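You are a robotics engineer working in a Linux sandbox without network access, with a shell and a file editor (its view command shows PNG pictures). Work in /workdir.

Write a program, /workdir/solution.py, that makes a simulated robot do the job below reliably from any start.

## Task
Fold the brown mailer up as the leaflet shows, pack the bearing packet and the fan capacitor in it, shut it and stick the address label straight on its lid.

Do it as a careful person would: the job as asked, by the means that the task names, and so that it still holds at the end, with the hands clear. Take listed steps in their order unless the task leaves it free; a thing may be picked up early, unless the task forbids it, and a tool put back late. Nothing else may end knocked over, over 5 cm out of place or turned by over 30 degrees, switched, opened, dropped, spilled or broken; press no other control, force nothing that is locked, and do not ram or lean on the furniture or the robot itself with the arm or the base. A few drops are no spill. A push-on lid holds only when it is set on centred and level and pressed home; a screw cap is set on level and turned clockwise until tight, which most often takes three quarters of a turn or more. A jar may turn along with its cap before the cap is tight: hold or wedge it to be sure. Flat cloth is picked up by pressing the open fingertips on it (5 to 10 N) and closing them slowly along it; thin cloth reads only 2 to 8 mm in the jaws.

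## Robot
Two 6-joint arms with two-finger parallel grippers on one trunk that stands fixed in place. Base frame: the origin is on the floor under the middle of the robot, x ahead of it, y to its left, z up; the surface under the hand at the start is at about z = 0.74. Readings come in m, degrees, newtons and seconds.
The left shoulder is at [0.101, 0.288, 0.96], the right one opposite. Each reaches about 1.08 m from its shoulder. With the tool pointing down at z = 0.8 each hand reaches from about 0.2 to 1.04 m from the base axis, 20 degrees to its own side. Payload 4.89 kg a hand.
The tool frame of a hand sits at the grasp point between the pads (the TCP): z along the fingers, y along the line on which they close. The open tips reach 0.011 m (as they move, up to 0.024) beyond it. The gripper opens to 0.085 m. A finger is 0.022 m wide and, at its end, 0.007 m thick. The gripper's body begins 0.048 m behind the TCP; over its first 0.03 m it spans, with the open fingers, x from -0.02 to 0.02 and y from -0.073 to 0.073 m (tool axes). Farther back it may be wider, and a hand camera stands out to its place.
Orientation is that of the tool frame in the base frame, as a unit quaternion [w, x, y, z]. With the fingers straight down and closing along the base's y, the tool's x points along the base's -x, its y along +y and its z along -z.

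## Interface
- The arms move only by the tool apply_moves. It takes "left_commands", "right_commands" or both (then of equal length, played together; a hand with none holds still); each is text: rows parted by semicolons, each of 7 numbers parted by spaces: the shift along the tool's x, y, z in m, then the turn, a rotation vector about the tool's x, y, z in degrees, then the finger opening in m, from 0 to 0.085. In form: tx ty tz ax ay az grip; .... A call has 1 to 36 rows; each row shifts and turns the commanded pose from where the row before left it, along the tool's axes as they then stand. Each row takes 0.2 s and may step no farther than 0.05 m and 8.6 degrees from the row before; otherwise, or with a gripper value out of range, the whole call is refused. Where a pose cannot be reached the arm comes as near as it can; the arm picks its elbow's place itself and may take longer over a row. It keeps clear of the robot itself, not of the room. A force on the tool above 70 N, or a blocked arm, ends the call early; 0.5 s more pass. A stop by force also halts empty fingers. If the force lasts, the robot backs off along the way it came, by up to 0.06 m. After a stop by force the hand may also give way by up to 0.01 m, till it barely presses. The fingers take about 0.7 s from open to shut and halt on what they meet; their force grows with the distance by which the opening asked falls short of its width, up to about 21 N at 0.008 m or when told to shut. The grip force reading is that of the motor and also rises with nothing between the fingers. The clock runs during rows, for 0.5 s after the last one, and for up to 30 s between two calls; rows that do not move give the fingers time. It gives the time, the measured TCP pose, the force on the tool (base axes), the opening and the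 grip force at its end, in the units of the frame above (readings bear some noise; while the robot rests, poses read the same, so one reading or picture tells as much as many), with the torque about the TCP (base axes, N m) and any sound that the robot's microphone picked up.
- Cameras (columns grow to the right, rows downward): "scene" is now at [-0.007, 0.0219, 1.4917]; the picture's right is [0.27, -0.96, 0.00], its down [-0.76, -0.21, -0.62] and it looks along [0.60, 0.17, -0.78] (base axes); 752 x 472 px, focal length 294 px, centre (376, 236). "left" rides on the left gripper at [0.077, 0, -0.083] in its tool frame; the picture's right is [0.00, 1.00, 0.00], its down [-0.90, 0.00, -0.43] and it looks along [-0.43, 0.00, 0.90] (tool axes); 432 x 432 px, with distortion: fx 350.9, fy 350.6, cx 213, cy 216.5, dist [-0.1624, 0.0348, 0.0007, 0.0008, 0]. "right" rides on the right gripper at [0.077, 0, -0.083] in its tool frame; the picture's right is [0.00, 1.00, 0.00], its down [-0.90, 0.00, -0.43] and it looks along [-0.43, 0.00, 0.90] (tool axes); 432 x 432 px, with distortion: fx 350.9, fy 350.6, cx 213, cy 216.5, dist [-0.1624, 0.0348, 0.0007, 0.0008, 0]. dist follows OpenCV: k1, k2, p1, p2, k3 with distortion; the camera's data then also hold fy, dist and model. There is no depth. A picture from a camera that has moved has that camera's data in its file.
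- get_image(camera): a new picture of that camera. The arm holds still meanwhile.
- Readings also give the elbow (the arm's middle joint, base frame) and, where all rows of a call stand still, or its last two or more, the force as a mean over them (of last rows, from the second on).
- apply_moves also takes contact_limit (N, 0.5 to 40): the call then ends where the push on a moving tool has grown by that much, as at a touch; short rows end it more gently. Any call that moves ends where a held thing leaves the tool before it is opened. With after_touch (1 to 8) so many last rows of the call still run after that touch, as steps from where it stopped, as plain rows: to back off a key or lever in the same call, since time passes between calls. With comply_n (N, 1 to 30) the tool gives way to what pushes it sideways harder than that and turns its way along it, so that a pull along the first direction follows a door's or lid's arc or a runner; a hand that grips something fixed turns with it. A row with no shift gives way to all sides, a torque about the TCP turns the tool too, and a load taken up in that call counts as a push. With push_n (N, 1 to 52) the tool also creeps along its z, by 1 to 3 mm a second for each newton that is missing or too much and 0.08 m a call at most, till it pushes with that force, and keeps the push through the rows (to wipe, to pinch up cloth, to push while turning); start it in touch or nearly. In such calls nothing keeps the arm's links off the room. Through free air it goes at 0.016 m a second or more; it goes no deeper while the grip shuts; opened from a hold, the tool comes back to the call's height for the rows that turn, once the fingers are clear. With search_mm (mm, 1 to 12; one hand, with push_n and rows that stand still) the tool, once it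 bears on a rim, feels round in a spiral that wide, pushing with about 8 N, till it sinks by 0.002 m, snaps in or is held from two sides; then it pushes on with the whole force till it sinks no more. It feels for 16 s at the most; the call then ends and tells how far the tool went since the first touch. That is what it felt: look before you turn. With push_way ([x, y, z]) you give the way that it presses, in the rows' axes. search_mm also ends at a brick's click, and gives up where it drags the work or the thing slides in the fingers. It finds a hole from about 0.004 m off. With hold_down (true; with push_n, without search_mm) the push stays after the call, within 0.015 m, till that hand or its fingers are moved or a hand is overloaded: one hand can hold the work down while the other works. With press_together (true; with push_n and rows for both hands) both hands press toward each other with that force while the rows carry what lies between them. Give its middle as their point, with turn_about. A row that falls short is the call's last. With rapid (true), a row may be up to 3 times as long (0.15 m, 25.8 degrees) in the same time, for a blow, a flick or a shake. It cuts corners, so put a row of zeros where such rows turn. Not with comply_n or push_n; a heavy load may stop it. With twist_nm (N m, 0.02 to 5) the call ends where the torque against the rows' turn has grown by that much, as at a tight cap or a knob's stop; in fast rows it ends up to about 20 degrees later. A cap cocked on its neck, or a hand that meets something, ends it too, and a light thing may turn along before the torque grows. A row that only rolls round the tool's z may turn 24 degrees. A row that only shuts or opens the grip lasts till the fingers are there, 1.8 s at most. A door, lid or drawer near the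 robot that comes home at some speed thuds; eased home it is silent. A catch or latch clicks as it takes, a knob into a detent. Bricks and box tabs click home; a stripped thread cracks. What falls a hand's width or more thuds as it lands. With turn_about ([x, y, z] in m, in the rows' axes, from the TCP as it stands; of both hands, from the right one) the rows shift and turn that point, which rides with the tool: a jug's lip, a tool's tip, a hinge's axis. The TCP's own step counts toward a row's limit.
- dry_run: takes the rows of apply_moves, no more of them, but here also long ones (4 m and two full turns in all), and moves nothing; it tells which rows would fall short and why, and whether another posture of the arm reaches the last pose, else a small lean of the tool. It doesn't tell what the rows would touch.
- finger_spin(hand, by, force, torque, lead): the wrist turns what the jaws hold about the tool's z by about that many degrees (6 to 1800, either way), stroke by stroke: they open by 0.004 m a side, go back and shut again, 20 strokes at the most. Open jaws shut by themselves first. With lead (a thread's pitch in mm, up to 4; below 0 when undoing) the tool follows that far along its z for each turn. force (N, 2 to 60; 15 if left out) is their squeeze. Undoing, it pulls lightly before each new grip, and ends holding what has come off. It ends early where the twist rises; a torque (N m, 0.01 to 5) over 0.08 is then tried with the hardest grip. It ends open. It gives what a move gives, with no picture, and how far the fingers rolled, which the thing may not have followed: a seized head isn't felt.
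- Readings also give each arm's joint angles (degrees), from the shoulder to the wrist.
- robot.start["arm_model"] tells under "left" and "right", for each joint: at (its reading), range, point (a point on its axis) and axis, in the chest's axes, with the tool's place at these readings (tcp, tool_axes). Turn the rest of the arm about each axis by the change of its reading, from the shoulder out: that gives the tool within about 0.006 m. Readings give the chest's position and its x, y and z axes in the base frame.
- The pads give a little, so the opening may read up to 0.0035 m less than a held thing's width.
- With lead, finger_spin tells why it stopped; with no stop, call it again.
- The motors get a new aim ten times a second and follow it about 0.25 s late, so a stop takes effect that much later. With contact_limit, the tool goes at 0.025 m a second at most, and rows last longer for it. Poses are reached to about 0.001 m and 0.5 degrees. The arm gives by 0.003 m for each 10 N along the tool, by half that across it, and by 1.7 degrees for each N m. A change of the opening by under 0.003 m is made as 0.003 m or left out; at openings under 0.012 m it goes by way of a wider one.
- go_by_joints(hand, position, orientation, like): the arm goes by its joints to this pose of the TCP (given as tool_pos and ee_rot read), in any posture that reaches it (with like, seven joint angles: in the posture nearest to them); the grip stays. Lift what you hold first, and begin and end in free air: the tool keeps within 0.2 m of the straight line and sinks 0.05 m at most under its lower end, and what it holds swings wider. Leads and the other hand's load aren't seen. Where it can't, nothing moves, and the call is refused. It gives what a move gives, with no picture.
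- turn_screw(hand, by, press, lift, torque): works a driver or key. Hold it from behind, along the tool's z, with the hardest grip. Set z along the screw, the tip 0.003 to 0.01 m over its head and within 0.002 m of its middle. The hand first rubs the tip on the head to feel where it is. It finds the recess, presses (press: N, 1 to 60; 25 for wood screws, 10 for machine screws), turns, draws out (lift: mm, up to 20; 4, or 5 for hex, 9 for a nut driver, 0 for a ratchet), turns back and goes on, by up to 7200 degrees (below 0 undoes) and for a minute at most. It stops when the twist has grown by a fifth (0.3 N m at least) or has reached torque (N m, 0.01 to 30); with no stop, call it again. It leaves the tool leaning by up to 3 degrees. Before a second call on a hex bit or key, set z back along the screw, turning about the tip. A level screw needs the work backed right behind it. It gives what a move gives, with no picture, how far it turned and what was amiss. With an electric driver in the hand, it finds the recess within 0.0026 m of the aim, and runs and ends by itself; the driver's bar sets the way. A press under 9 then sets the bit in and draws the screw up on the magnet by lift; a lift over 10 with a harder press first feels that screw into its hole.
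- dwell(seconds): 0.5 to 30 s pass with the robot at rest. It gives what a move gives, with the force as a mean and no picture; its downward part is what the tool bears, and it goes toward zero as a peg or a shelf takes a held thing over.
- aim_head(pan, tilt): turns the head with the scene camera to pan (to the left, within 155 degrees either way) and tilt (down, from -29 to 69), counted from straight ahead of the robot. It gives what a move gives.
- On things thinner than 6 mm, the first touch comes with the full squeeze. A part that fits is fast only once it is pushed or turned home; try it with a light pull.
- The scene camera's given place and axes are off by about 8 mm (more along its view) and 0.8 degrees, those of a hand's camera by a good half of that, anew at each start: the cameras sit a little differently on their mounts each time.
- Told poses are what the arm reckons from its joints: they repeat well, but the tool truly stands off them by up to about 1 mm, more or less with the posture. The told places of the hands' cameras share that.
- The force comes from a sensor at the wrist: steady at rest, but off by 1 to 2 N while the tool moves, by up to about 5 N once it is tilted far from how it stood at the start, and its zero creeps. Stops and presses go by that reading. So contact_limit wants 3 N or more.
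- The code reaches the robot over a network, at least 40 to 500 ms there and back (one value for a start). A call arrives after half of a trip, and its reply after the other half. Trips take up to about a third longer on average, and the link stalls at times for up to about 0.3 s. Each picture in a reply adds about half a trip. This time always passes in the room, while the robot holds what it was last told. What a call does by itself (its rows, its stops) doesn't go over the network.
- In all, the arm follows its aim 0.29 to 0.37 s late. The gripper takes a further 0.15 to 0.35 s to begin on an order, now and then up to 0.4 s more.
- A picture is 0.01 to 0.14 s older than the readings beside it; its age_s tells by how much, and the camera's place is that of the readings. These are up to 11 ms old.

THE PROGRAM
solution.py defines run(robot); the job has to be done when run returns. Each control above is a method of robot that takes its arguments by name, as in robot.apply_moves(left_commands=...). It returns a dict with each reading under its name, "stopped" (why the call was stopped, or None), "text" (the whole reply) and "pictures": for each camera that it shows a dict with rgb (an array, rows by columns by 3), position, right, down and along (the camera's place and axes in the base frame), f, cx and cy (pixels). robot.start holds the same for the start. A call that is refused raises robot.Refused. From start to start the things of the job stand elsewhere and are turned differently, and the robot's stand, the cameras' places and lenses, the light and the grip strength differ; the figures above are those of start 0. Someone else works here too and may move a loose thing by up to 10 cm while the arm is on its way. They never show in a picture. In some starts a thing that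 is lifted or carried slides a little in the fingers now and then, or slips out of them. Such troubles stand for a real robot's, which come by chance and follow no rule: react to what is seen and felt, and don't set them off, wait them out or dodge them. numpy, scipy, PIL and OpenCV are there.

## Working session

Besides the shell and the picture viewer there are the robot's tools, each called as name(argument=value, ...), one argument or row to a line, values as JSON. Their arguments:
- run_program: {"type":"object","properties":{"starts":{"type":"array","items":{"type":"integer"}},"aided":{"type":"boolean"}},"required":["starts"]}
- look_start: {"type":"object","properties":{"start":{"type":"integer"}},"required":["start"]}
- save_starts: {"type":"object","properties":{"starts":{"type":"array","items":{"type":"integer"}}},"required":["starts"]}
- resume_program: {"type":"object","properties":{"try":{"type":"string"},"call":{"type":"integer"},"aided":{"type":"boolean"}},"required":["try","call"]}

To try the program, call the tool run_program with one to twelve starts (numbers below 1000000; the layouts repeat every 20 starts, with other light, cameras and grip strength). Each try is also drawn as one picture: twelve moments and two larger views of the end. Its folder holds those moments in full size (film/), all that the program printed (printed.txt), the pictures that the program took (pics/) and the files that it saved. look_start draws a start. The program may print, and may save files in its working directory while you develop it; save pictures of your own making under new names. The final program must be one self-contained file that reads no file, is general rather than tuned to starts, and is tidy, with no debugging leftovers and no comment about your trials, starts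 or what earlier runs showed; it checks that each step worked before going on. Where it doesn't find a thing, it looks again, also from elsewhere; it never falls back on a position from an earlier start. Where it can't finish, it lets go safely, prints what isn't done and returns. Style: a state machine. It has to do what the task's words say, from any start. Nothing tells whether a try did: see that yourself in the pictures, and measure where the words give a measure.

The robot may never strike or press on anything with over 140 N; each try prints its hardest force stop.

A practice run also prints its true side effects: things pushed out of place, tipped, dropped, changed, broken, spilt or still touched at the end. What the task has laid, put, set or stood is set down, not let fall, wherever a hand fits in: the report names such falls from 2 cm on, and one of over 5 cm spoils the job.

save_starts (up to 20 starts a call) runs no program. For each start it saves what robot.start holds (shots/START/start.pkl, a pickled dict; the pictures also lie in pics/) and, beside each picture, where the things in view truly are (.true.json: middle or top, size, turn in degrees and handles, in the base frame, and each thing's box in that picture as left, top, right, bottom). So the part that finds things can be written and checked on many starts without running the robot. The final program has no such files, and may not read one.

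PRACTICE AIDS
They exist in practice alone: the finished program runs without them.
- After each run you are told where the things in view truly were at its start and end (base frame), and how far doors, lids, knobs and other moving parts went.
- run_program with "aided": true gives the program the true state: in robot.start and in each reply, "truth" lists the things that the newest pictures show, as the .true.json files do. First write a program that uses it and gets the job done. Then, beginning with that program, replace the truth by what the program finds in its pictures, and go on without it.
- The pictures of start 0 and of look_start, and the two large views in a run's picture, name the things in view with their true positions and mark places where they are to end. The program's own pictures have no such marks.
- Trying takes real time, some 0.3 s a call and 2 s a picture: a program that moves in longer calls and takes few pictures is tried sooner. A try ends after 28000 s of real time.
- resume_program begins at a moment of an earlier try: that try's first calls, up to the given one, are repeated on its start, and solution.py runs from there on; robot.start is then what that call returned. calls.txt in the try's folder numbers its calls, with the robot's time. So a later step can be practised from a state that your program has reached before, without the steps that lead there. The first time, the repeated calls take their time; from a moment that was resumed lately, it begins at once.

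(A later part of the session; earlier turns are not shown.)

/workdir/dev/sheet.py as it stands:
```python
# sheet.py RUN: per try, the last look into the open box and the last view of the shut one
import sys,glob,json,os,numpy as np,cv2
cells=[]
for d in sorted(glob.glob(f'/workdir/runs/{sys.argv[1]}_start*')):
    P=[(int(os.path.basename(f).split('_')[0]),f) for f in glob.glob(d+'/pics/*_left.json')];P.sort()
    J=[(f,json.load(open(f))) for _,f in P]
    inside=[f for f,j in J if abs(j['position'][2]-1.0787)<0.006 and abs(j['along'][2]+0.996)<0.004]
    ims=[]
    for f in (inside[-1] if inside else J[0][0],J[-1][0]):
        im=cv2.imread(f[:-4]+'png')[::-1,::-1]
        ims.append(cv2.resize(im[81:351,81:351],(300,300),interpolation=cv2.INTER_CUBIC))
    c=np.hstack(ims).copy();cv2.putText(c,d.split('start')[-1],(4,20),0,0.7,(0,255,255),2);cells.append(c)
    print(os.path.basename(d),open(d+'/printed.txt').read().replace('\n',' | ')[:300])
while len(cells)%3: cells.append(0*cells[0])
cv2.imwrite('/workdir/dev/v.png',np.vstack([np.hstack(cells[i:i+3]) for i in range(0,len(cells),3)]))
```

run_program(
  starts=[199,219,239,187,191,182,186,183,185,194],
)

```text
start 199: the program ran to its end; ended at 797 s after 388 calls; force stops 0; side effects: none; picture: runs/119_start199/film.png
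truly, at the start (base frame, m): brown mailer middle [0.581, 0.209, 0.741], turned -78.0 degrees; bearing packet middle [0.721, 0.434, 0.749], turned 15.0 degrees; brown mailer inside top [0.585, 0.209, 0.743], turned -78.0 degrees; fan capacitor middle [0.624, 0.496, 0.749], turned 103.0 degrees; address label middle [0.598, -0.19, 0.81], turned -113.0 degrees; brown mailer left inner wall middle [0.54, 0.403, 0.741], turned to 0.0 degrees (shut 90.0, open 0.0); brown mailer left wall top middle [0.547, 0.37, 0.741], turned to 0.0 degrees (shut 90.0, open 0.0); brown mailer right inner wall middle [0.622, 0.014, 0.741], turned to 0.0 degrees (shut 90.0, open 0.0); brown mailer right wall top middle [0.615, 0.047, 0.741], turned to 0.0 degrees (shut 90.0, open 0.0); brown mailer left outer wall middle [0.554, 0.336, 0.741], turned to 0.0 degrees (shut 90.0, open 0.0); brown mailer right front ear middle [0.517, 0.07, 0.741], turned to -0.0 degrees (shut 90.0, open 0.0); brown mailer right outer wall middle [0.608, 0.081, 0.741], turned to 0.0 degrees (shut 90.0, open 0.0); label feeder middle [0.648, -0.211, 0.792], turned -113.0 degrees; brown mailer left front ear middle [0.466, 0.309, 0.741], turned to -0.0 degrees (shut 90.0, open 0.0); brown mailer left back ear middle [0.645, 0.347, 0.741], turned to 0.0 degrees (shut 90.0, open 0.0); brown mailer right back ear middle [0.696, 0.108, 0.741], turned to 0.0 degrees (shut 90.0, open 0.0)
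truly, at the end (base frame, m): address label middle [0.554, 0.064, 0.804], turned -90.0 degrees; brown mailer left wall top middle [0.554, 0.182, 0.805], turned to 81.3 degrees (shut 90.0, open 0.0); brown mailer left outer wall middle [0.554, 0.186, 0.773], turned to 89.6 degrees (shut 90.0, open 0.0); brown mailer left inner wall middle [0.554, 0.179, 0.775], turned to 98.0 degrees (shut 90.0, open 0.0); brown mailer left lid wing middle [0.554, 0.175, 0.779], turned to 89.0 degrees (shut 90.0, open 0.0); label feeder middle [0.648, -0.211, 0.792], turned -113.0 degrees
truly, parts that move: brown mailer left inner wall turns from 90 (shut) to 0 (open) degrees: 0 at the start, 0 to 109 on the way, 98 at the end; brown mailer left wall top turns from 90 (shut) to 0 (open) degrees: 0 at the start, 0 to 94.7 on the way, 81.3 at the end; brown mailer right inner wall turns from 90 (shut) to 0 (open) degrees: 0 at the start, 0 to 109.3 on the way, 96.5 at the end; brown mailer right wall top turns from 90 (shut) to 0 (open) degrees: 0 at the start, 0 to 99.4 on the way, 82.8 at the end; brown mailer left outer wall turns from 90 (shut) to 0 (open) degrees: 0 at the start, 0 to 90.5 on the way, 89.6 at the end; brown mailer right front ear turns from 90 (shut) to 0 (open) degrees: -0 at the start, -27.9 to 143.2 on the way, 89.5 at the end; brown mailer right outer wall turns from 90 (shut) to 0 (open) degrees: 0 at the start, -0.2 to 90.3 on the way, 89.6 at the end; brown mailer left front ear turns from 90 (shut) to 0 (open) degrees: -0 at the start, -27.9 to 145.6 on the way, 89.5 at the end

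start 219: the program ran to its end; ended at 918 s after 418 calls; force stops 0; side effects: none; picture: runs/119_start219/film.png
truly, at the start (base frame, m): brown mailer middle [0.581, 0.209, 0.741], turned -78.0 degrees; bearing packet middle [0.721, 0.434, 0.749], turned 15.0 degrees; brown mailer inside top [0.585, 0.21, 0.743], turned -78.0 degrees; fan capacitor middle [0.624, 0.497, 0.749], turned 103.0 degrees; address label middle [0.598, -0.189, 0.81], turned -113.0 degrees; brown mailer right wall top middle [0.615, 0.048, 0.741], turned to 0.0 degrees (shut 90.0, open 0.0); brown mailer right front ear middle [0.517, 0.07, 0.741], turned to -0.0 degrees (shut 90.0, open 0.0); brown mailer right inner wall middle [0.622, 0.014, 0.741], turned to 0.0 degrees (shut 90.0, open 0.0); brown mailer right outer wall middle [0.608, 0.082, 0.741], turned to 0.0 degrees (shut 90.0, open 0.0); brown mailer right back ear middle [0.696, 0.108, 0.741], turned to 0.0 degrees (shut 90.0, open 0.0); brown mailer front wall middle [0.49, 0.19, 0.741], turned to 0.0 degrees (shut 90.0, open 0.0); brown mailer left inner wall middle [0.54, 0.404, 0.741], turned to 0.0 degrees (shut 90.0, open 0.0); brown mailer back wall middle [0.672, 0.228, 0.741], turned to -0.0 degrees (shut 90.0, open 0.0); label feeder middle [0.648, -0.211, 0.792], turned -113.0 degrees; brown mailer left wall top middle [0.547, 0.37, 0.741], turned to 0.0 degrees (shut 90.0, open 0.0); brown mailer left front ear middle [0.466, 0.31, 0.741], turned to -0.0 degrees (shut 90.0, open 0.0)
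truly, at the end (base frame, m): address label middle [0.555, 0.062, 0.804], turned -89.0 degrees; brown mailer left wall top middle [0.555, 0.181, 0.805], turned to 83.2 degrees (shut 90.0, open 0.0); brown mailer left outer wall middle [0.554, 0.184, 0.773], turned to 89.6 degrees (shut 90.0, open 0.0); label feeder middle [0.648, -0.211, 0.792], turned -113.0 degrees; brown mailer left inner wall middle [0.555, 0.177, 0.774], turned to 96.2 degrees (shut 90.0, open 0.0); brown mailer left lid wing middle [0.555, 0.173, 0.779], turned to 89.0 degrees (shut 90.0, open 0.0)
truly, parts that move: brown mailer right wall top turns from 90 (shut) to 0 (open) degrees: 0 at the start, 0 to 99.7 on the way, 84.9 at the end; brown mailer right front ear turns from 90 (shut) to 0 (open) degrees: -0 at the start, -41 to 142.7 on the way, 89.5 at the end; brown mailer right inner wall turns from 90 (shut) to 0 (open) degrees: 0 at the start, 0 to 98.6 on the way, 94.5 at the end; brown mailer right outer wall turns from 90 (shut) to 0 (open) degrees: 0 at the start, -0.2 to 90.4 on the way, 89.6 at the end; brown mailer right back ear turns from 90 (shut) to 0 (open) degrees: 0 at the start, -33.6 to 146.8 on the way, 89.5 at the end; brown mailer front wall turns from 90 (shut) to 0 (open) degrees: 0 at the start, -0.8 to 150 on the way, 89.4 at the end; brown mailer left inner wall turns from 90 (shut) to 0 (open) degrees: 0 at the start, 0 to 99.5 on the way, 96.2 at the end; brown mailer back wall turns from 90 (shut) to 0 (open) degrees: -0 at the start, -0.4 to 149.5 on the way, 90.9 at the end
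pack: the fan capacitor is not in the fingers

start 239: the program ran to its end; ended at 811 s after 388 calls; force stops 0; side effects: none; picture: runs/119_start239/film.png
truly, at the start (base frame, m): brown mailer middle [0.581, 0.209, 0.741], turned -78.0 degrees; bearing packet middle [0.721, 0.434, 0.749], turned 15.0 degrees; brown mailer inside top [0.585, 0.209, 0.743], turned -78.0 degrees; fan capacitor middle [0.624, 0.496, 0.749], turned 103.0 degrees; address label middle [0.598, -0.19, 0.81], turned -113.0 degrees; label feeder middle [0.648, -0.211, 0.792], turned -113.0 degrees; brown mailer right inner wall middle [0.622, 0.014, 0.741], turned to 0.0 degrees (shut 90.0, open 0.0); brown mailer right wall top middle [0.615, 0.047, 0.741], turned to 0.0 degrees (shut 90.0, open 0.0); brown mailer right outer wall middle [0.608, 0.081, 0.741], turned to 0.0 degrees (shut 90.0, open 0.0); brown mailer right front ear middle [0.517, 0.07, 0.741], turned to -0.0 degrees (shut 90.0, open 0.0); brown mailer right back ear middle [0.696, 0.108, 0.741], turned to 0.0 degrees (shut 90.0, open 0.0); brown mailer left inner wall middle [0.54, 0.403, 0.741], turned to 0.0 degrees (shut 90.0, open 0.0); brown mailer left wall top middle [0.547, 0.37, 0.741], turned to 0.0 degrees (shut 90.0, open 0.0); brown mailer front wall middle [0.49, 0.189, 0.741], turned to 0.0 degrees (shut 90.0, open 0.0); brown mailer right lid wing middle [0.785, 0.139, 0.741], turned to 0.0 degrees (shut 90.0, open 0.0); brown mailer left outer wall middle [0.554, 0.336, 0.741], turned to 0.0 degrees (shut 90.0, open 0.0)
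truly, at the end (base frame, m): address label middle [0.552, 0.066, 0.804], turned -90.0 degrees; brown mailer left wall top middle [0.553, 0.186, 0.805], turned to 82.8 degrees (shut 90.0, open 0.0); brown mailer left outer wall middle [0.553, 0.189, 0.773], turned to 89.6 degrees (shut 90.0, open 0.0); brown mailer left inner wall middle [0.553, 0.182, 0.774], turned to 96.6 degrees (shut 90.0, open 0.0); brown mailer left lid wing middle [0.554, 0.178, 0.779], turned to 89.0 degrees (shut 90.0, open 0.0); label feeder middle [0.648, -0.211, 0.792], turned -113.0 degrees
truly, parts that move: brown mailer right inner wall turns from 90 (shut) to 0 (open) degrees: 0 at the start, 0 to 99.3 on the way, 94 at the end; brown mailer right wall top turns from 90 (shut) to 0 (open) degrees: 0 at the start, 0 to 99.7 on the way, 85.3 at the end; brown mailer right outer wall turns from 90 (shut) to 0 (open) degrees: 0 at the start, -0.2 to 90.4 on the way, 89.6 at the end; brown mailer right front ear turns from 90 (shut) to 0 (open) degrees: -0 at the start, -43 to 144.6 on the way, 89.5 at the end; brown mailer right back ear turns from 90 (shut) to 0 (open) degrees: 0 at the start, -37.7 to 145.2 on the way, 89.6 at the end; brown mailer left inner wall turns from 90 (shut) to 0 (open) degrees: 0 at the start, 0 to 109.2 on the way, 96.6 at the end; brown mailer left wall top turns from 90 (shut) to 0 (open) degrees: 0 at the start, 0 to 97.3 on the way, 82.8 at the end; brown mailer front wall turns from 90 (shut) to 0 (open) degrees: 0 at the start, -1.2 to 150.6 on the way, 89.4 at the end

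start 187: the program ran to its end; ended at 919 s after 422 calls; force stops 0; side effects: none; picture: runs/119_start187/film.png
truly, at the start (base frame, m): brown mailer middle [0.665, -0.043, 0.741], turned -73.0 degrees; bearing packet middle [0.923, 0.271, 0.749], turned -76.0 degrees; brown mailer inside top [0.669, -0.042, 0.743], turned -73.0 degrees; fan capacitor middle [0.816, 0.325, 0.749], turned 50.0 degrees; address label middle [0.926, -0.406, 0.81], turned -61.0 degrees; brown mailer right front ear middle [0.612, -0.186, 0.741], turned to -0.0 degrees (shut 90.0, open 0.0); brown mailer left inner wall middle [0.609, 0.148, 0.741], turned to 0.0 degrees (shut 90.0, open 0.0); brown mailer left wall top middle [0.618, 0.115, 0.741], turned to 0.0 degrees (shut 90.0, open 0.0); brown mailer right outer wall middle [0.702, -0.168, 0.741], turned to 0.0 degrees (shut 90.0, open 0.0); brown mailer front wall middle [0.576, -0.069, 0.741], turned to 0.0 degrees (shut 90.0, open 0.0); brown mailer right wall top middle [0.712, -0.201, 0.741], turned to 0.0 degrees (shut 90.0, open 0.0); brown mailer right inner wall middle [0.722, -0.234, 0.741], turned to 0.0 degrees (shut 90.0, open 0.0); brown mailer left outer wall middle [0.628, 0.082, 0.741], turned to 0.0 degrees (shut 90.0, open 0.0); brown mailer left back ear middle [0.718, 0.1, 0.741], turned to 0.0 degrees (shut 90.0, open 0.0); brown mailer left front ear middle [0.543, 0.048, 0.741], turned to -0.0 degrees (shut 90.0, open 0.0); brown mailer right back ear middle [0.788, -0.134, 0.741], turned to 0.0 degrees (shut 90.0, open 0.0)
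truly, at the end (base frame, m): address label middle [0.643, 0.067, 0.804], turned -91.0 degrees; brown mailer left wall top middle [0.643, 0.185, 0.805], turned to 81.4 degrees (shut 90.0, open 0.0)
truly, parts that move: brown mailer right front ear turns from 90 (shut) to 0 (open) degrees: -0 at the start, -28.3 to 144.6 on the way, 89.5 at the end; brown mailer left inner wall turns from 90 (shut) to 0 (open) degrees: 0 at the start, 0 to 108.5 on the way, 98 at the end; brown mailer left wall top turns from 90 (shut) to 0 (open) degrees: 0 at the start, 0 to 94.4 on the way, 81.4 at the end; brown mailer right outer wall turns from 90 (shut) to 0 (open) degrees: 0 at the start, -0.2 to 90.2 on the way, 89.6 at the end; brown mailer front wall turns from 90 (shut) to 0 (open) degrees: 0 at the start, -1.2 to 147.1 on the way, 89.4 at the end; brown mailer right wall top turns from 90 (shut) to 0 (open) degrees: 0 at the start, 0 to 98.6 on the way, 83 at the end; brown mailer right inner wall turns from 90 (shut) to 0 (open) degrees: 0 at the start, 0 to 107.6 on the way, 96.4 at the end; brown mailer left outer wall turns from 90 (shut) to 0 (open) degrees: 0 at the start, 0 to 90.4 on the way, 89.6 at the end

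start 191: the program ran to its end; ended at 874 s after 392 calls; force stops 0; side effects: none; picture: runs/119_start191/film.png
truly, at the start (base frame, m): brown mailer middle [0.603, 0.013, 0.741], turned -73.0 degrees; bearing packet middle [0.604, 0.372, 0.749], turned -109.0 degrees; brown mailer inside top [0.606, 0.014, 0.743], turned -73.0 degrees; fan capacitor middle [0.642, 0.256, 0.749], turned -84.0 degrees; address label middle [0.807, -0.191, 0.81], turned -68.0 degrees; brown mailer right front ear middle [0.55, -0.13, 0.741], turned to -0.0 degrees (shut 90.0, open 0.0); brown mailer right wall top middle [0.65, -0.145, 0.741], turned to 0.0 degrees (shut 90.0, open 0.0); brown mailer right inner wall middle [0.659, -0.178, 0.741], turned to 0.0 degrees (shut 90.0, open 0.0); brown mailer right outer wall middle [0.64, -0.112, 0.741], turned to 0.0 degrees (shut 90.0, open 0.0); brown mailer front wall middle [0.514, -0.013, 0.741], turned to 0.0 degrees (shut 90.0, open 0.0); brown mailer right back ear middle [0.725, -0.078, 0.741], turned to 0.0 degrees (shut 90.0, open 0.0); brown mailer left inner wall middle [0.546, 0.204, 0.741], turned to 0.0 degrees (shut 90.0, open 0.0); brown mailer back wall middle [0.692, 0.04, 0.741], turned to -0.0 degrees (shut 90.0, open 0.0); brown mailer left wall top middle [0.556, 0.171, 0.741], turned to 0.0 degrees (shut 90.0, open 0.0); label feeder middle [0.858, -0.17, 0.792], turned -68.0 degrees; brown mailer right lid wing middle [0.812, -0.04, 0.741], turned to 0.0 degrees (shut 90.0, open 0.0)
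truly, at the end (base frame, m): address label middle [0.551, 0.064, 0.804], turned -91.0 degrees; brown mailer left wall top middle [0.553, 0.181, 0.805], turned to 83.7 degrees (shut 90.0, open 0.0); brown mailer left outer wall middle [0.553, 0.184, 0.773], turned to 89.6 degrees (shut 90.0, open 0.0); brown mailer left inner wall middle [0.553, 0.177, 0.774], turned to 95.6 degrees (shut 90.0, open 0.0); brown mailer left lid wing middle [0.554, 0.173, 0.779], turned to 89.0 degrees (shut 90.0, open 0.0)
truly, parts that move: brown mailer right front ear turns from 90 (shut) to 0 (open) degrees: -0 at the start, -29.8 to 145.5 on the way, 89.5 at the end; brown mailer right wall top turns from 90 (shut) to 0 (open) degrees: 0 at the start, 0 to 99.6 on the way, 82.7 at the end; brown mailer right inner wall turns from 90 (shut) to 0 (open) degrees: 0 at the start, 0 to 108.7 on the way, 96.6 at the end; brown mailer right outer wall turns from 90 (shut) to 0 (open) degrees: 0 at the start, -0.2 to 90.4 on the way, 89.6 at the end; brown mailer front wall turns from 90 (shut) to 0 (open) degrees: 0 at the start, -0.6 to 147.4 on the way, 89.3 at the end; brown mailer right back ear turns from 90 (shut) to 0 (open) degrees: 0 at the start, -33.2 to 142.8 on the way, 89.5 at the end; brown mailer left inner wall turns from 90 (shut) to 0 (open) degrees: 0 at the start, 0 to 108.7 on the way, 95.6 at the end; brown mailer back wall turns from 90 (shut) to 0 (open) degrees: -0 at the start, -0.5 to 149.5 on the way, 91 at the end

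start 182: the program ran to its end; ended at 887 s after 449 calls; force stops 0; side effects: none; picture: runs/119_start182/film.png
truly, at the start (base frame, m): brown mailer middle [0.589, 0.108, 0.741], turned 167.0 degrees; bearing packet middle [0.444, 0.358, 0.749], turned 59.0 degrees; brown mailer inside top [0.588, 0.104, 0.743], turned 167.0 degrees; fan capacitor middle [0.431, 0.257, 0.749], turned -53.0 degrees; address label middle [0.721, -0.198, 0.81], turned -126.0 degrees; brown mailer lid middle [0.548, -0.072, 0.741], turned to -0.0 degrees (shut 90.0, open 0.0); brown mailer tuck flap middle [0.529, -0.158, 0.741], turned to -0.0 degrees (shut 90.0, open 0.0); brown mailer left lid wing middle [0.656, -0.098, 0.741], turned to 0.0 degrees (shut 90.0, open 0.0); brown mailer back wall middle [0.568, 0.017, 0.741], turned to -0.0 degrees (shut 90.0, open 0.0); brown mailer right lid wing middle [0.44, -0.049, 0.741], turned to 0.0 degrees (shut 90.0, open 0.0); brown mailer left back ear middle [0.688, -0.009, 0.741], turned to 0.0 degrees (shut 90.0, open 0.0); brown mailer right back ear middle [0.449, 0.045, 0.741], turned to 0.0 degrees (shut 90.0, open 0.0); label feeder middle [0.765, -0.23, 0.792], turned -126.0 degrees; brown mailer left outer wall middle [0.716, 0.079, 0.741], turned to 0.0 degrees (shut 90.0, open 0.0); brown mailer right outer wall middle [0.462, 0.136, 0.741], turned to 0.0 degrees (shut 90.0, open 0.0); brown mailer left wall top middle [0.75, 0.071, 0.741], turned to 0.0 degrees (shut 90.0, open 0.0)
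truly, at the end (base frame, m): address label middle [0.549, 0.071, 0.804], turned -90.0 degrees; brown mailer left wall top middle [0.552, 0.188, 0.805], turned to 83.1 degrees (shut 90.0, open 0.0); brown mailer left outer wall middle [0.552, 0.192, 0.773], turned to 89.6 degrees (shut 90.0, open 0.0); brown mailer left inner wall middle [0.552, 0.185, 0.774], turned to 96.3 degrees (shut 90.0, open 0.0); brown mailer left lid wing middle [0.553, 0.181, 0.779], turned to 89.0 degrees (shut 90.0, open 0.0)
truly, parts that move: brown mailer lid turns from 90 (shut) to 0 (open) degrees: -0 at the start, -0 to 91.4 on the way, 91.3 at the end; brown mailer tuck flap turns from 90 (shut) to 0 (open) degrees: -0 at the start, -0 to 108.4 on the way, 88.2 at the end; brown mailer left lid wing turns from 90 (shut) to 0 (open) degrees: 0 at the start, 0 to 93.5 on the way, 89 at the end; brown mailer back wall turns from 90 (shut) to 0 (open) degrees: -0 at the start, -0.5 to 148.5 on the way, 90.9 at the end; brown mailer right lid wing turns from 90 (shut) to 0 (open) degrees: 0 at the start, 0 to 96.3 on the way, 89 at the end; brown mailer left back ear turns from 90 (shut) to 0 (open) degrees: 0 at the start, -29.5 to 144.3 on the way, 89.6 at the end; brown mailer right back ear turns from 90 (shut) to 0 (open) degrees: 0 at the start, -29.5 to 143.7 on the way, 89.5 at the end; brown mailer left outer wall turns from 90 (shut) to 0 (open) degrees: 0 at the start, 0 to 90.3 on the way, 89.6 at the end
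bring_to_edge: the fan capacitor is not where it was

start 186: the program ran to its end; ended at 881 s after 418 calls; force stops 1, the hardest at 70 N; side effects: none; picture: runs/119_start186/film.png
truly, at the start (base frame, m): brown mailer middle [0.563, 0.084, 0.741], turned -29.0 degrees; bearing packet middle [0.451, 0.319, 0.749], turned -131.0 degrees; brown mailer inside top [0.565, 0.088, 0.743], turned -29.0 degrees; fan capacitor middle [0.552, 0.485, 0.749], turned 167.0 degrees; address label middle [0.51, -0.286, 0.81], turned -82.0 degrees; brown mailer left lid wing middle [0.557, 0.3, 0.741], turned to 0.0 degrees (shut 90.0, open 0.0); brown mailer left back ear middle [0.501, 0.224, 0.741], turned to 0.0 degrees (shut 90.0, open 0.0); brown mailer front wall middle [0.518, 0.003, 0.741], turned to 0.0 degrees (shut 90.0, open 0.0); brown mailer right front ear middle [0.626, -0.055, 0.741], turned to -0.0 degrees (shut 90.0, open 0.0); brown mailer lid middle [0.653, 0.245, 0.741], turned to -0.0 degrees (shut 90.0, open 0.0); brown mailer tuck flap middle [0.695, 0.322, 0.741], turned to -0.0 degrees (shut 90.0, open 0.0); brown mailer right outer wall middle [0.677, 0.021, 0.741], turned to 0.0 degrees (shut 90.0, open 0.0); brown mailer right wall top middle [0.707, 0.004, 0.741], turned to 0.0 degrees (shut 90.0, open 0.0); brown mailer back wall middle [0.608, 0.166, 0.741], turned to -0.0 degrees (shut 90.0, open 0.0); brown mailer left wall top middle [0.419, 0.164, 0.741], turned to 0.0 degrees (shut 90.0, open 0.0); brown mailer left inner wall middle [0.389, 0.181, 0.741], turned to 0.0 degrees (shut 90.0, open 0.0)
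truly, at the end (base frame, m): address label middle [0.545, 0.064, 0.804], turned -90.0 degrees; label feeder middle [0.565, -0.278, 0.792], turned -82.0 degrees; brown mailer left wall top middle [0.548, 0.182, 0.805], turned to 82.0 degrees (shut 90.0, open 0.0); brown mailer left outer wall middle [0.548, 0.186, 0.773], turned to 89.6 degrees (shut 90.0, open 0.0); brown mailer left inner wall middle [0.548, 0.179, 0.774], turned to 97.3 degrees (shut 90.0, open 0.0); brown mailer left lid wing middle [0.548, 0.175, 0.779], turned to 89.0 degrees (shut 90.0, open 0.0)
truly, parts that move: brown mailer left lid wing turns from 90 (shut) to 0 (open) degrees: 0 at the start, 0 to 93.1 on the way, 89 at the end; brown mailer left back ear turns from 90 (shut) to 0 (open) degrees: 0 at the start, -34.9 to 142.5 on the way, 89.6 at the end; brown mailer front wall turns from 90 (shut) to 0 (open) degrees: 0 at the start, -1.1 to 148.6 on the way, 89.4 at the end; brown mailer right front ear turns from 90 (shut) to 0 (open) degrees: -0 at the start, -35 to 144.8 on the way, 89.5 at the end; brown mailer lid turns from 90 (shut) to 0 (open) degrees: -0 at the start, -0 to 91.2 on the way, 91.2 at the end; brown mailer tuck flap turns from 90 (shut) to 0 (open) degrees: -0 at the start, -0 to 108.5 on the way, 88.3 at the end; brown mailer right outer wall turns from 90 (shut) to 0 (open) degrees: 0 at the start, -0.2 to 90.1 on the way, 89.6 at the end; brown mailer right wall top turns from 90 (shut) to 0 (open) degrees: 0 at the start, 0 to 99.2 on the way, 86 at the end

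start 183: the program ran to its end; ended at 1015 s after 435 calls; force stops 0; side effects: none; picture: runs/119_start183/film.png
truly, at the start (base frame, m): brown mailer middle [0.717, 0.12, 0.741], turned -171.0 degrees; bearing packet middle [0.726, 0.363, 0.749], turned 16.0 degrees; brown mailer inside top [0.718, 0.116, 0.743], turned -171.0 degrees; fan capacitor middle [0.606, 0.441, 0.749], turned -56.0 degrees; address label middle [0.562, -0.246, 0.81], turned -69.0 degrees; label feeder middle [0.613, -0.227, 0.792], turned -69.0 degrees; brown mailer right lid wing middle [0.638, -0.081, 0.741], turned to 0.0 degrees (shut 90.0, open 0.0); brown mailer right back ear middle [0.611, 0.009, 0.741], turned to 0.0 degrees (shut 90.0, open 0.0); brown mailer right inner wall middle [0.521, 0.087, 0.741], turned to 0.0 degrees (shut 90.0, open 0.0); brown mailer right wall top middle [0.555, 0.093, 0.741], turned to 0.0 degrees (shut 90.0, open 0.0); brown mailer right outer wall middle [0.589, 0.098, 0.741], turned to 0.0 degrees (shut 90.0, open 0.0); brown mailer lid middle [0.747, -0.062, 0.741], turned to -0.0 degrees (shut 90.0, open 0.0); brown mailer back wall middle [0.732, 0.028, 0.741], turned to -0.0 degrees (shut 90.0, open 0.0); brown mailer tuck flap middle [0.761, -0.149, 0.741], turned to -0.0 degrees (shut 90.0, open 0.0); brown mailer right front ear middle [0.582, 0.19, 0.741], turned to -0.0 degrees (shut 90.0, open 0.0); brown mailer left lid wing middle [0.856, -0.045, 0.741], turned to 0.0 degrees (shut 90.0, open 0.0)
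truly, at the end (base frame, m): address label middle [0.55, 0.06, 0.804], turned -90.0 degrees; brown mailer left wall top middle [0.552, 0.18, 0.805], turned to 82.9 degrees (shut 90.0, open 0.0); label feeder middle [0.613, -0.227, 0.792], turned -69.0 degrees; brown mailer left outer wall middle [0.552, 0.183, 0.773], turned to 89.6 degrees (shut 90.0, open 0.0); brown mailer left inner wall middle [0.552, 0.176, 0.774], turned to 96.5 degrees (shut 90.0, open 0.0); brown mailer left lid wing middle [0.552, 0.172, 0.779], turned to 89.0 degrees (shut 90.0, open 0.0)
truly, parts that move: brown mailer right lid wing turns from 90 (shut) to 0 (open) degrees: 0 at the start, 0 to 94.9 on the way, 89 at the end; brown mailer right back ear turns from 90 (shut) to 0 (open) degrees: 0 at the start, -33.4 to 142.1 on the way, 89.6 at the end; brown mailer right inner wall turns from 90 (shut) to 0 (open) degrees: 0 at the start, -0.1 to 106.2 on the way, 95.9 at the end; brown mailer right wall top turns from 90 (shut) to 0 (open) degrees: 0 at the start, -0.1 to 99.6 on the way, 83.5 at the end; brown mailer right outer wall turns from 90 (shut) to 0 (open) degrees: 0 at the start, -0.2 to 90.3 on the way, 89.6 at the end; brown mailer lid turns from 90 (shut) to 0 (open) degrees: -0 at the start, -0 to 91.4 on the way, 91.4 at the end; brown mailer back wall turns from 90 (shut) to 0 (open) degrees: -0 at the start, -0.5 to 149.5 on the way, 90.8 at the end; brown mailer tuck flap turns from 90 (shut) to 0 (open) degrees: -0 at the start, -0 to 108 on the way, 88.2 at the end

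start 185: the program ran to its end; ended at 935 s after 415 calls; force stops 0; side effects: none; picture: runs/119_start185/film.png
truly, at the start (base frame, m): brown mailer middle [0.65, 0.257, 0.741], turned -100.0 degrees; bearing packet middle [0.669, 0.552, 0.749], turned -132.0 degrees; brown mailer inside top [0.654, 0.256, 0.743], turned -100.0 degrees; fan capacitor middle [0.881, 0.46, 0.749], turned 125.0 degrees; address label middle [0.792, -0.137, 0.81], turned -97.0 degrees; brown mailer left front ear middle [0.581, 0.393, 0.741], turned to -0.0 degrees (shut 90.0, open 0.0); brown mailer left wall top middle [0.678, 0.419, 0.741], turned to 0.0 degrees (shut 90.0, open 0.0); brown mailer left inner wall middle [0.684, 0.453, 0.741], turned to 0.0 degrees (shut 90.0, open 0.0); brown mailer left outer wall middle [0.672, 0.385, 0.741], turned to 0.0 degrees (shut 90.0, open 0.0); brown mailer front wall middle [0.558, 0.273, 0.741], turned to 0.0 degrees (shut 90.0, open 0.0); brown mailer right inner wall middle [0.615, 0.06, 0.741], turned to 0.0 degrees (shut 90.0, open 0.0); brown mailer right wall top middle [0.621, 0.094, 0.741], turned to 0.0 degrees (shut 90.0, open 0.0); brown mailer left back ear middle [0.761, 0.361, 0.741], turned to 0.0 degrees (shut 90.0, open 0.0); brown mailer right outer wall middle [0.627, 0.129, 0.741], turned to 0.0 degrees (shut 90.0, open 0.0); brown mailer right front ear middle [0.538, 0.152, 0.741], turned to -0.0 degrees (shut 90.0, open 0.0); brown mailer right back ear middle [0.719, 0.12, 0.741], turned to 0.0 degrees (shut 90.0, open 0.0)
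truly, at the end (base frame, m): address label middle [0.588, 0.064, 0.804], turned -90.0 degrees; brown mailer left wall top middle [0.59, 0.184, 0.805], turned to 82.5 degrees (shut 90.0, open 0.0); brown mailer left outer wall middle [0.59, 0.187, 0.773], turned to 89.6 degrees (shut 90.0, open 0.0); brown mailer left inner wall middle [0.59, 0.18, 0.774], turned to 96.9 degrees (shut 90.0, open 0.0); brown mailer left lid wing middle [0.591, 0.176, 0.779], turned to 89.0 degrees (shut 90.0, open 0.0)
truly, parts that move: brown mailer left front ear turns from 90 (shut) to 0 (open) degrees: -0 at the start, -29.7 to 144.7 on the way, 89.5 at the end; brown mailer left wall top turns from 90 (shut) to 0 (open) degrees: 0 at the start, 0 to 97.7 on the way, 82.5 at the end; brown mailer left inner wall turns from 90 (shut) to 0 (open) degrees: 0 at the start, 0 to 109 on the way, 96.9 at the end; brown mailer left outer wall turns from 90 (shut) to 0 (open) degrees: 0 at the start, 0 to 90.3 on the way, 89.6 at the end; brown mailer front wall turns from 90 (shut) to 0 (open) degrees: 0 at the start, -0.8 to 147.4 on the way, 89.4 at the end; brown mailer right inner wall turns from 90 (shut) to 0 (open) degrees: 0 at the start, -0.2 to 109.2 on the way, 96.3 at the end; brown mailer right wall top turns from 90 (shut) to 0 (open) degrees: 0 at the start, -0.1 to 99.3 on the way, 83.1 at the end; brown mailer left back ear turns from 90 (shut) to 0 (open) degrees: 0 at the start, -32.2 to 143.1 on the way, 89.6 at the end

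start 194: the program ran to its end; ended at 975 s after 446 calls; force stops 0; side effects: none; picture: runs/119_start194/film.png
truly, at the start (base frame, m): brown mailer middle [0.699, -0.148, 0.741], turned 73.0 degrees; bearing packet middle [0.567, 0.122, 0.749], turned 88.0 degrees; brown mailer inside top [0.696, -0.146, 0.743], turned 73.0 degrees; fan capacitor middle [0.725, 0.216, 0.749], turned -34.0 degrees; address label middle [0.808, -0.425, 0.81], turned -83.0 degrees; brown mailer left inner wall middle [0.642, -0.338, 0.741], turned to 0.0 degrees (shut 90.0, open 0.0); brown mailer right inner wall middle [0.757, 0.043, 0.741], turned to 0.0 degrees (shut 90.0, open 0.0); brown mailer left wall top middle [0.652, -0.305, 0.741], turned to 0.0 degrees (shut 90.0, open 0.0); brown mailer right back ear middle [0.647, -0.004, 0.741], turned to 0.0 degrees (shut 90.0, open 0.0); brown mailer right wall top middle [0.747, 0.01, 0.741], turned to 0.0 degrees (shut 90.0, open 0.0); brown mailer right lid wing middle [0.554, 0.012, 0.741], turned to 0.0 degrees (shut 90.0, open 0.0); label feeder middle [0.863, -0.418, 0.792], turned -83.0 degrees; brown mailer left outer wall middle [0.662, -0.272, 0.741], turned to 0.0 degrees (shut 90.0, open 0.0); brown mailer left front ear middle [0.752, -0.291, 0.741], turned to -0.0 degrees (shut 90.0, open 0.0); brown mailer right outer wall middle [0.737, -0.023, 0.741], turned to 0.0 degrees (shut 90.0, open 0.0); brown mailer left back ear middle [0.576, -0.238, 0.741], turned to 0.0 degrees (shut 90.0, open 0.0)
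truly, at the end (base frame, m): address label middle [0.55, 0.067, 0.804], turned -91.0 degrees; brown mailer left wall top middle [0.55, 0.185, 0.805], turned to 82.5 degrees (shut 90.0, open 0.0); brown mailer left outer wall middle [0.55, 0.188, 0.773], turned to 89.6 degrees (shut 90.0, open 0.0); brown mailer left inner wall middle [0.55, 0.181, 0.774], turned to 96.8 degrees (shut 90.0, open 0.0); brown mailer left lid wing middle [0.551, 0.177, 0.779], turned to 89.0 degrees (shut 90.0, open 0.0)
truly, parts that move: brown mailer left inner wall turns from 90 (shut) to 0 (open) degrees: 0 at the start, -0.1 to 109.4 on the way, 96.8 at the end; brown mailer right inner wall turns from 90 (shut) to 0 (open) degrees: 0 at the start, 0 to 108.2 on the way, 96.1 at the end; brown mailer left wall top turns from 90 (shut) to 0 (open) degrees: 0 at the start, 0 to 97.8 on the way, 82.5 at the end; brown mailer right back ear turns from 90 (shut) to 0 (open) degrees: 0 at the start, -29.9 to 142.1 on the way, 89.5 at the end; brown mailer right wall top turns from 90 (shut) to 0 (open) degrees: 0 at the start, 0 to 99.6 on the way, 83.3 at the end; brown mailer right lid wing turns from 90 (shut) to 0 (open) degrees: 0 at the start, 0 to 97 on the way, 89 at the end; brown mailer left outer wall turns from 90 (shut) to 0 (open) degrees: 0 at the start, 0 to 90.4 on the way, 89.6 at the end; brown mailer left front ear turns from 90 (shut) to 0 (open) degrees: -0 at the start, -35.3 to 143.8 on the way, 89.5 at the end
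```

```bash
cd /workdir; python3 dev/sheet.py 119
```

```text
119_start182 bring_to_edge: the fan capacitor is not where it was | 
119_start183 
119_start185 
119_start186 
119_start187 
119_start191 
119_start194 
119_start199 
119_start219 pack: the fan capacitor is not in the fingers | 
119_start239 
```

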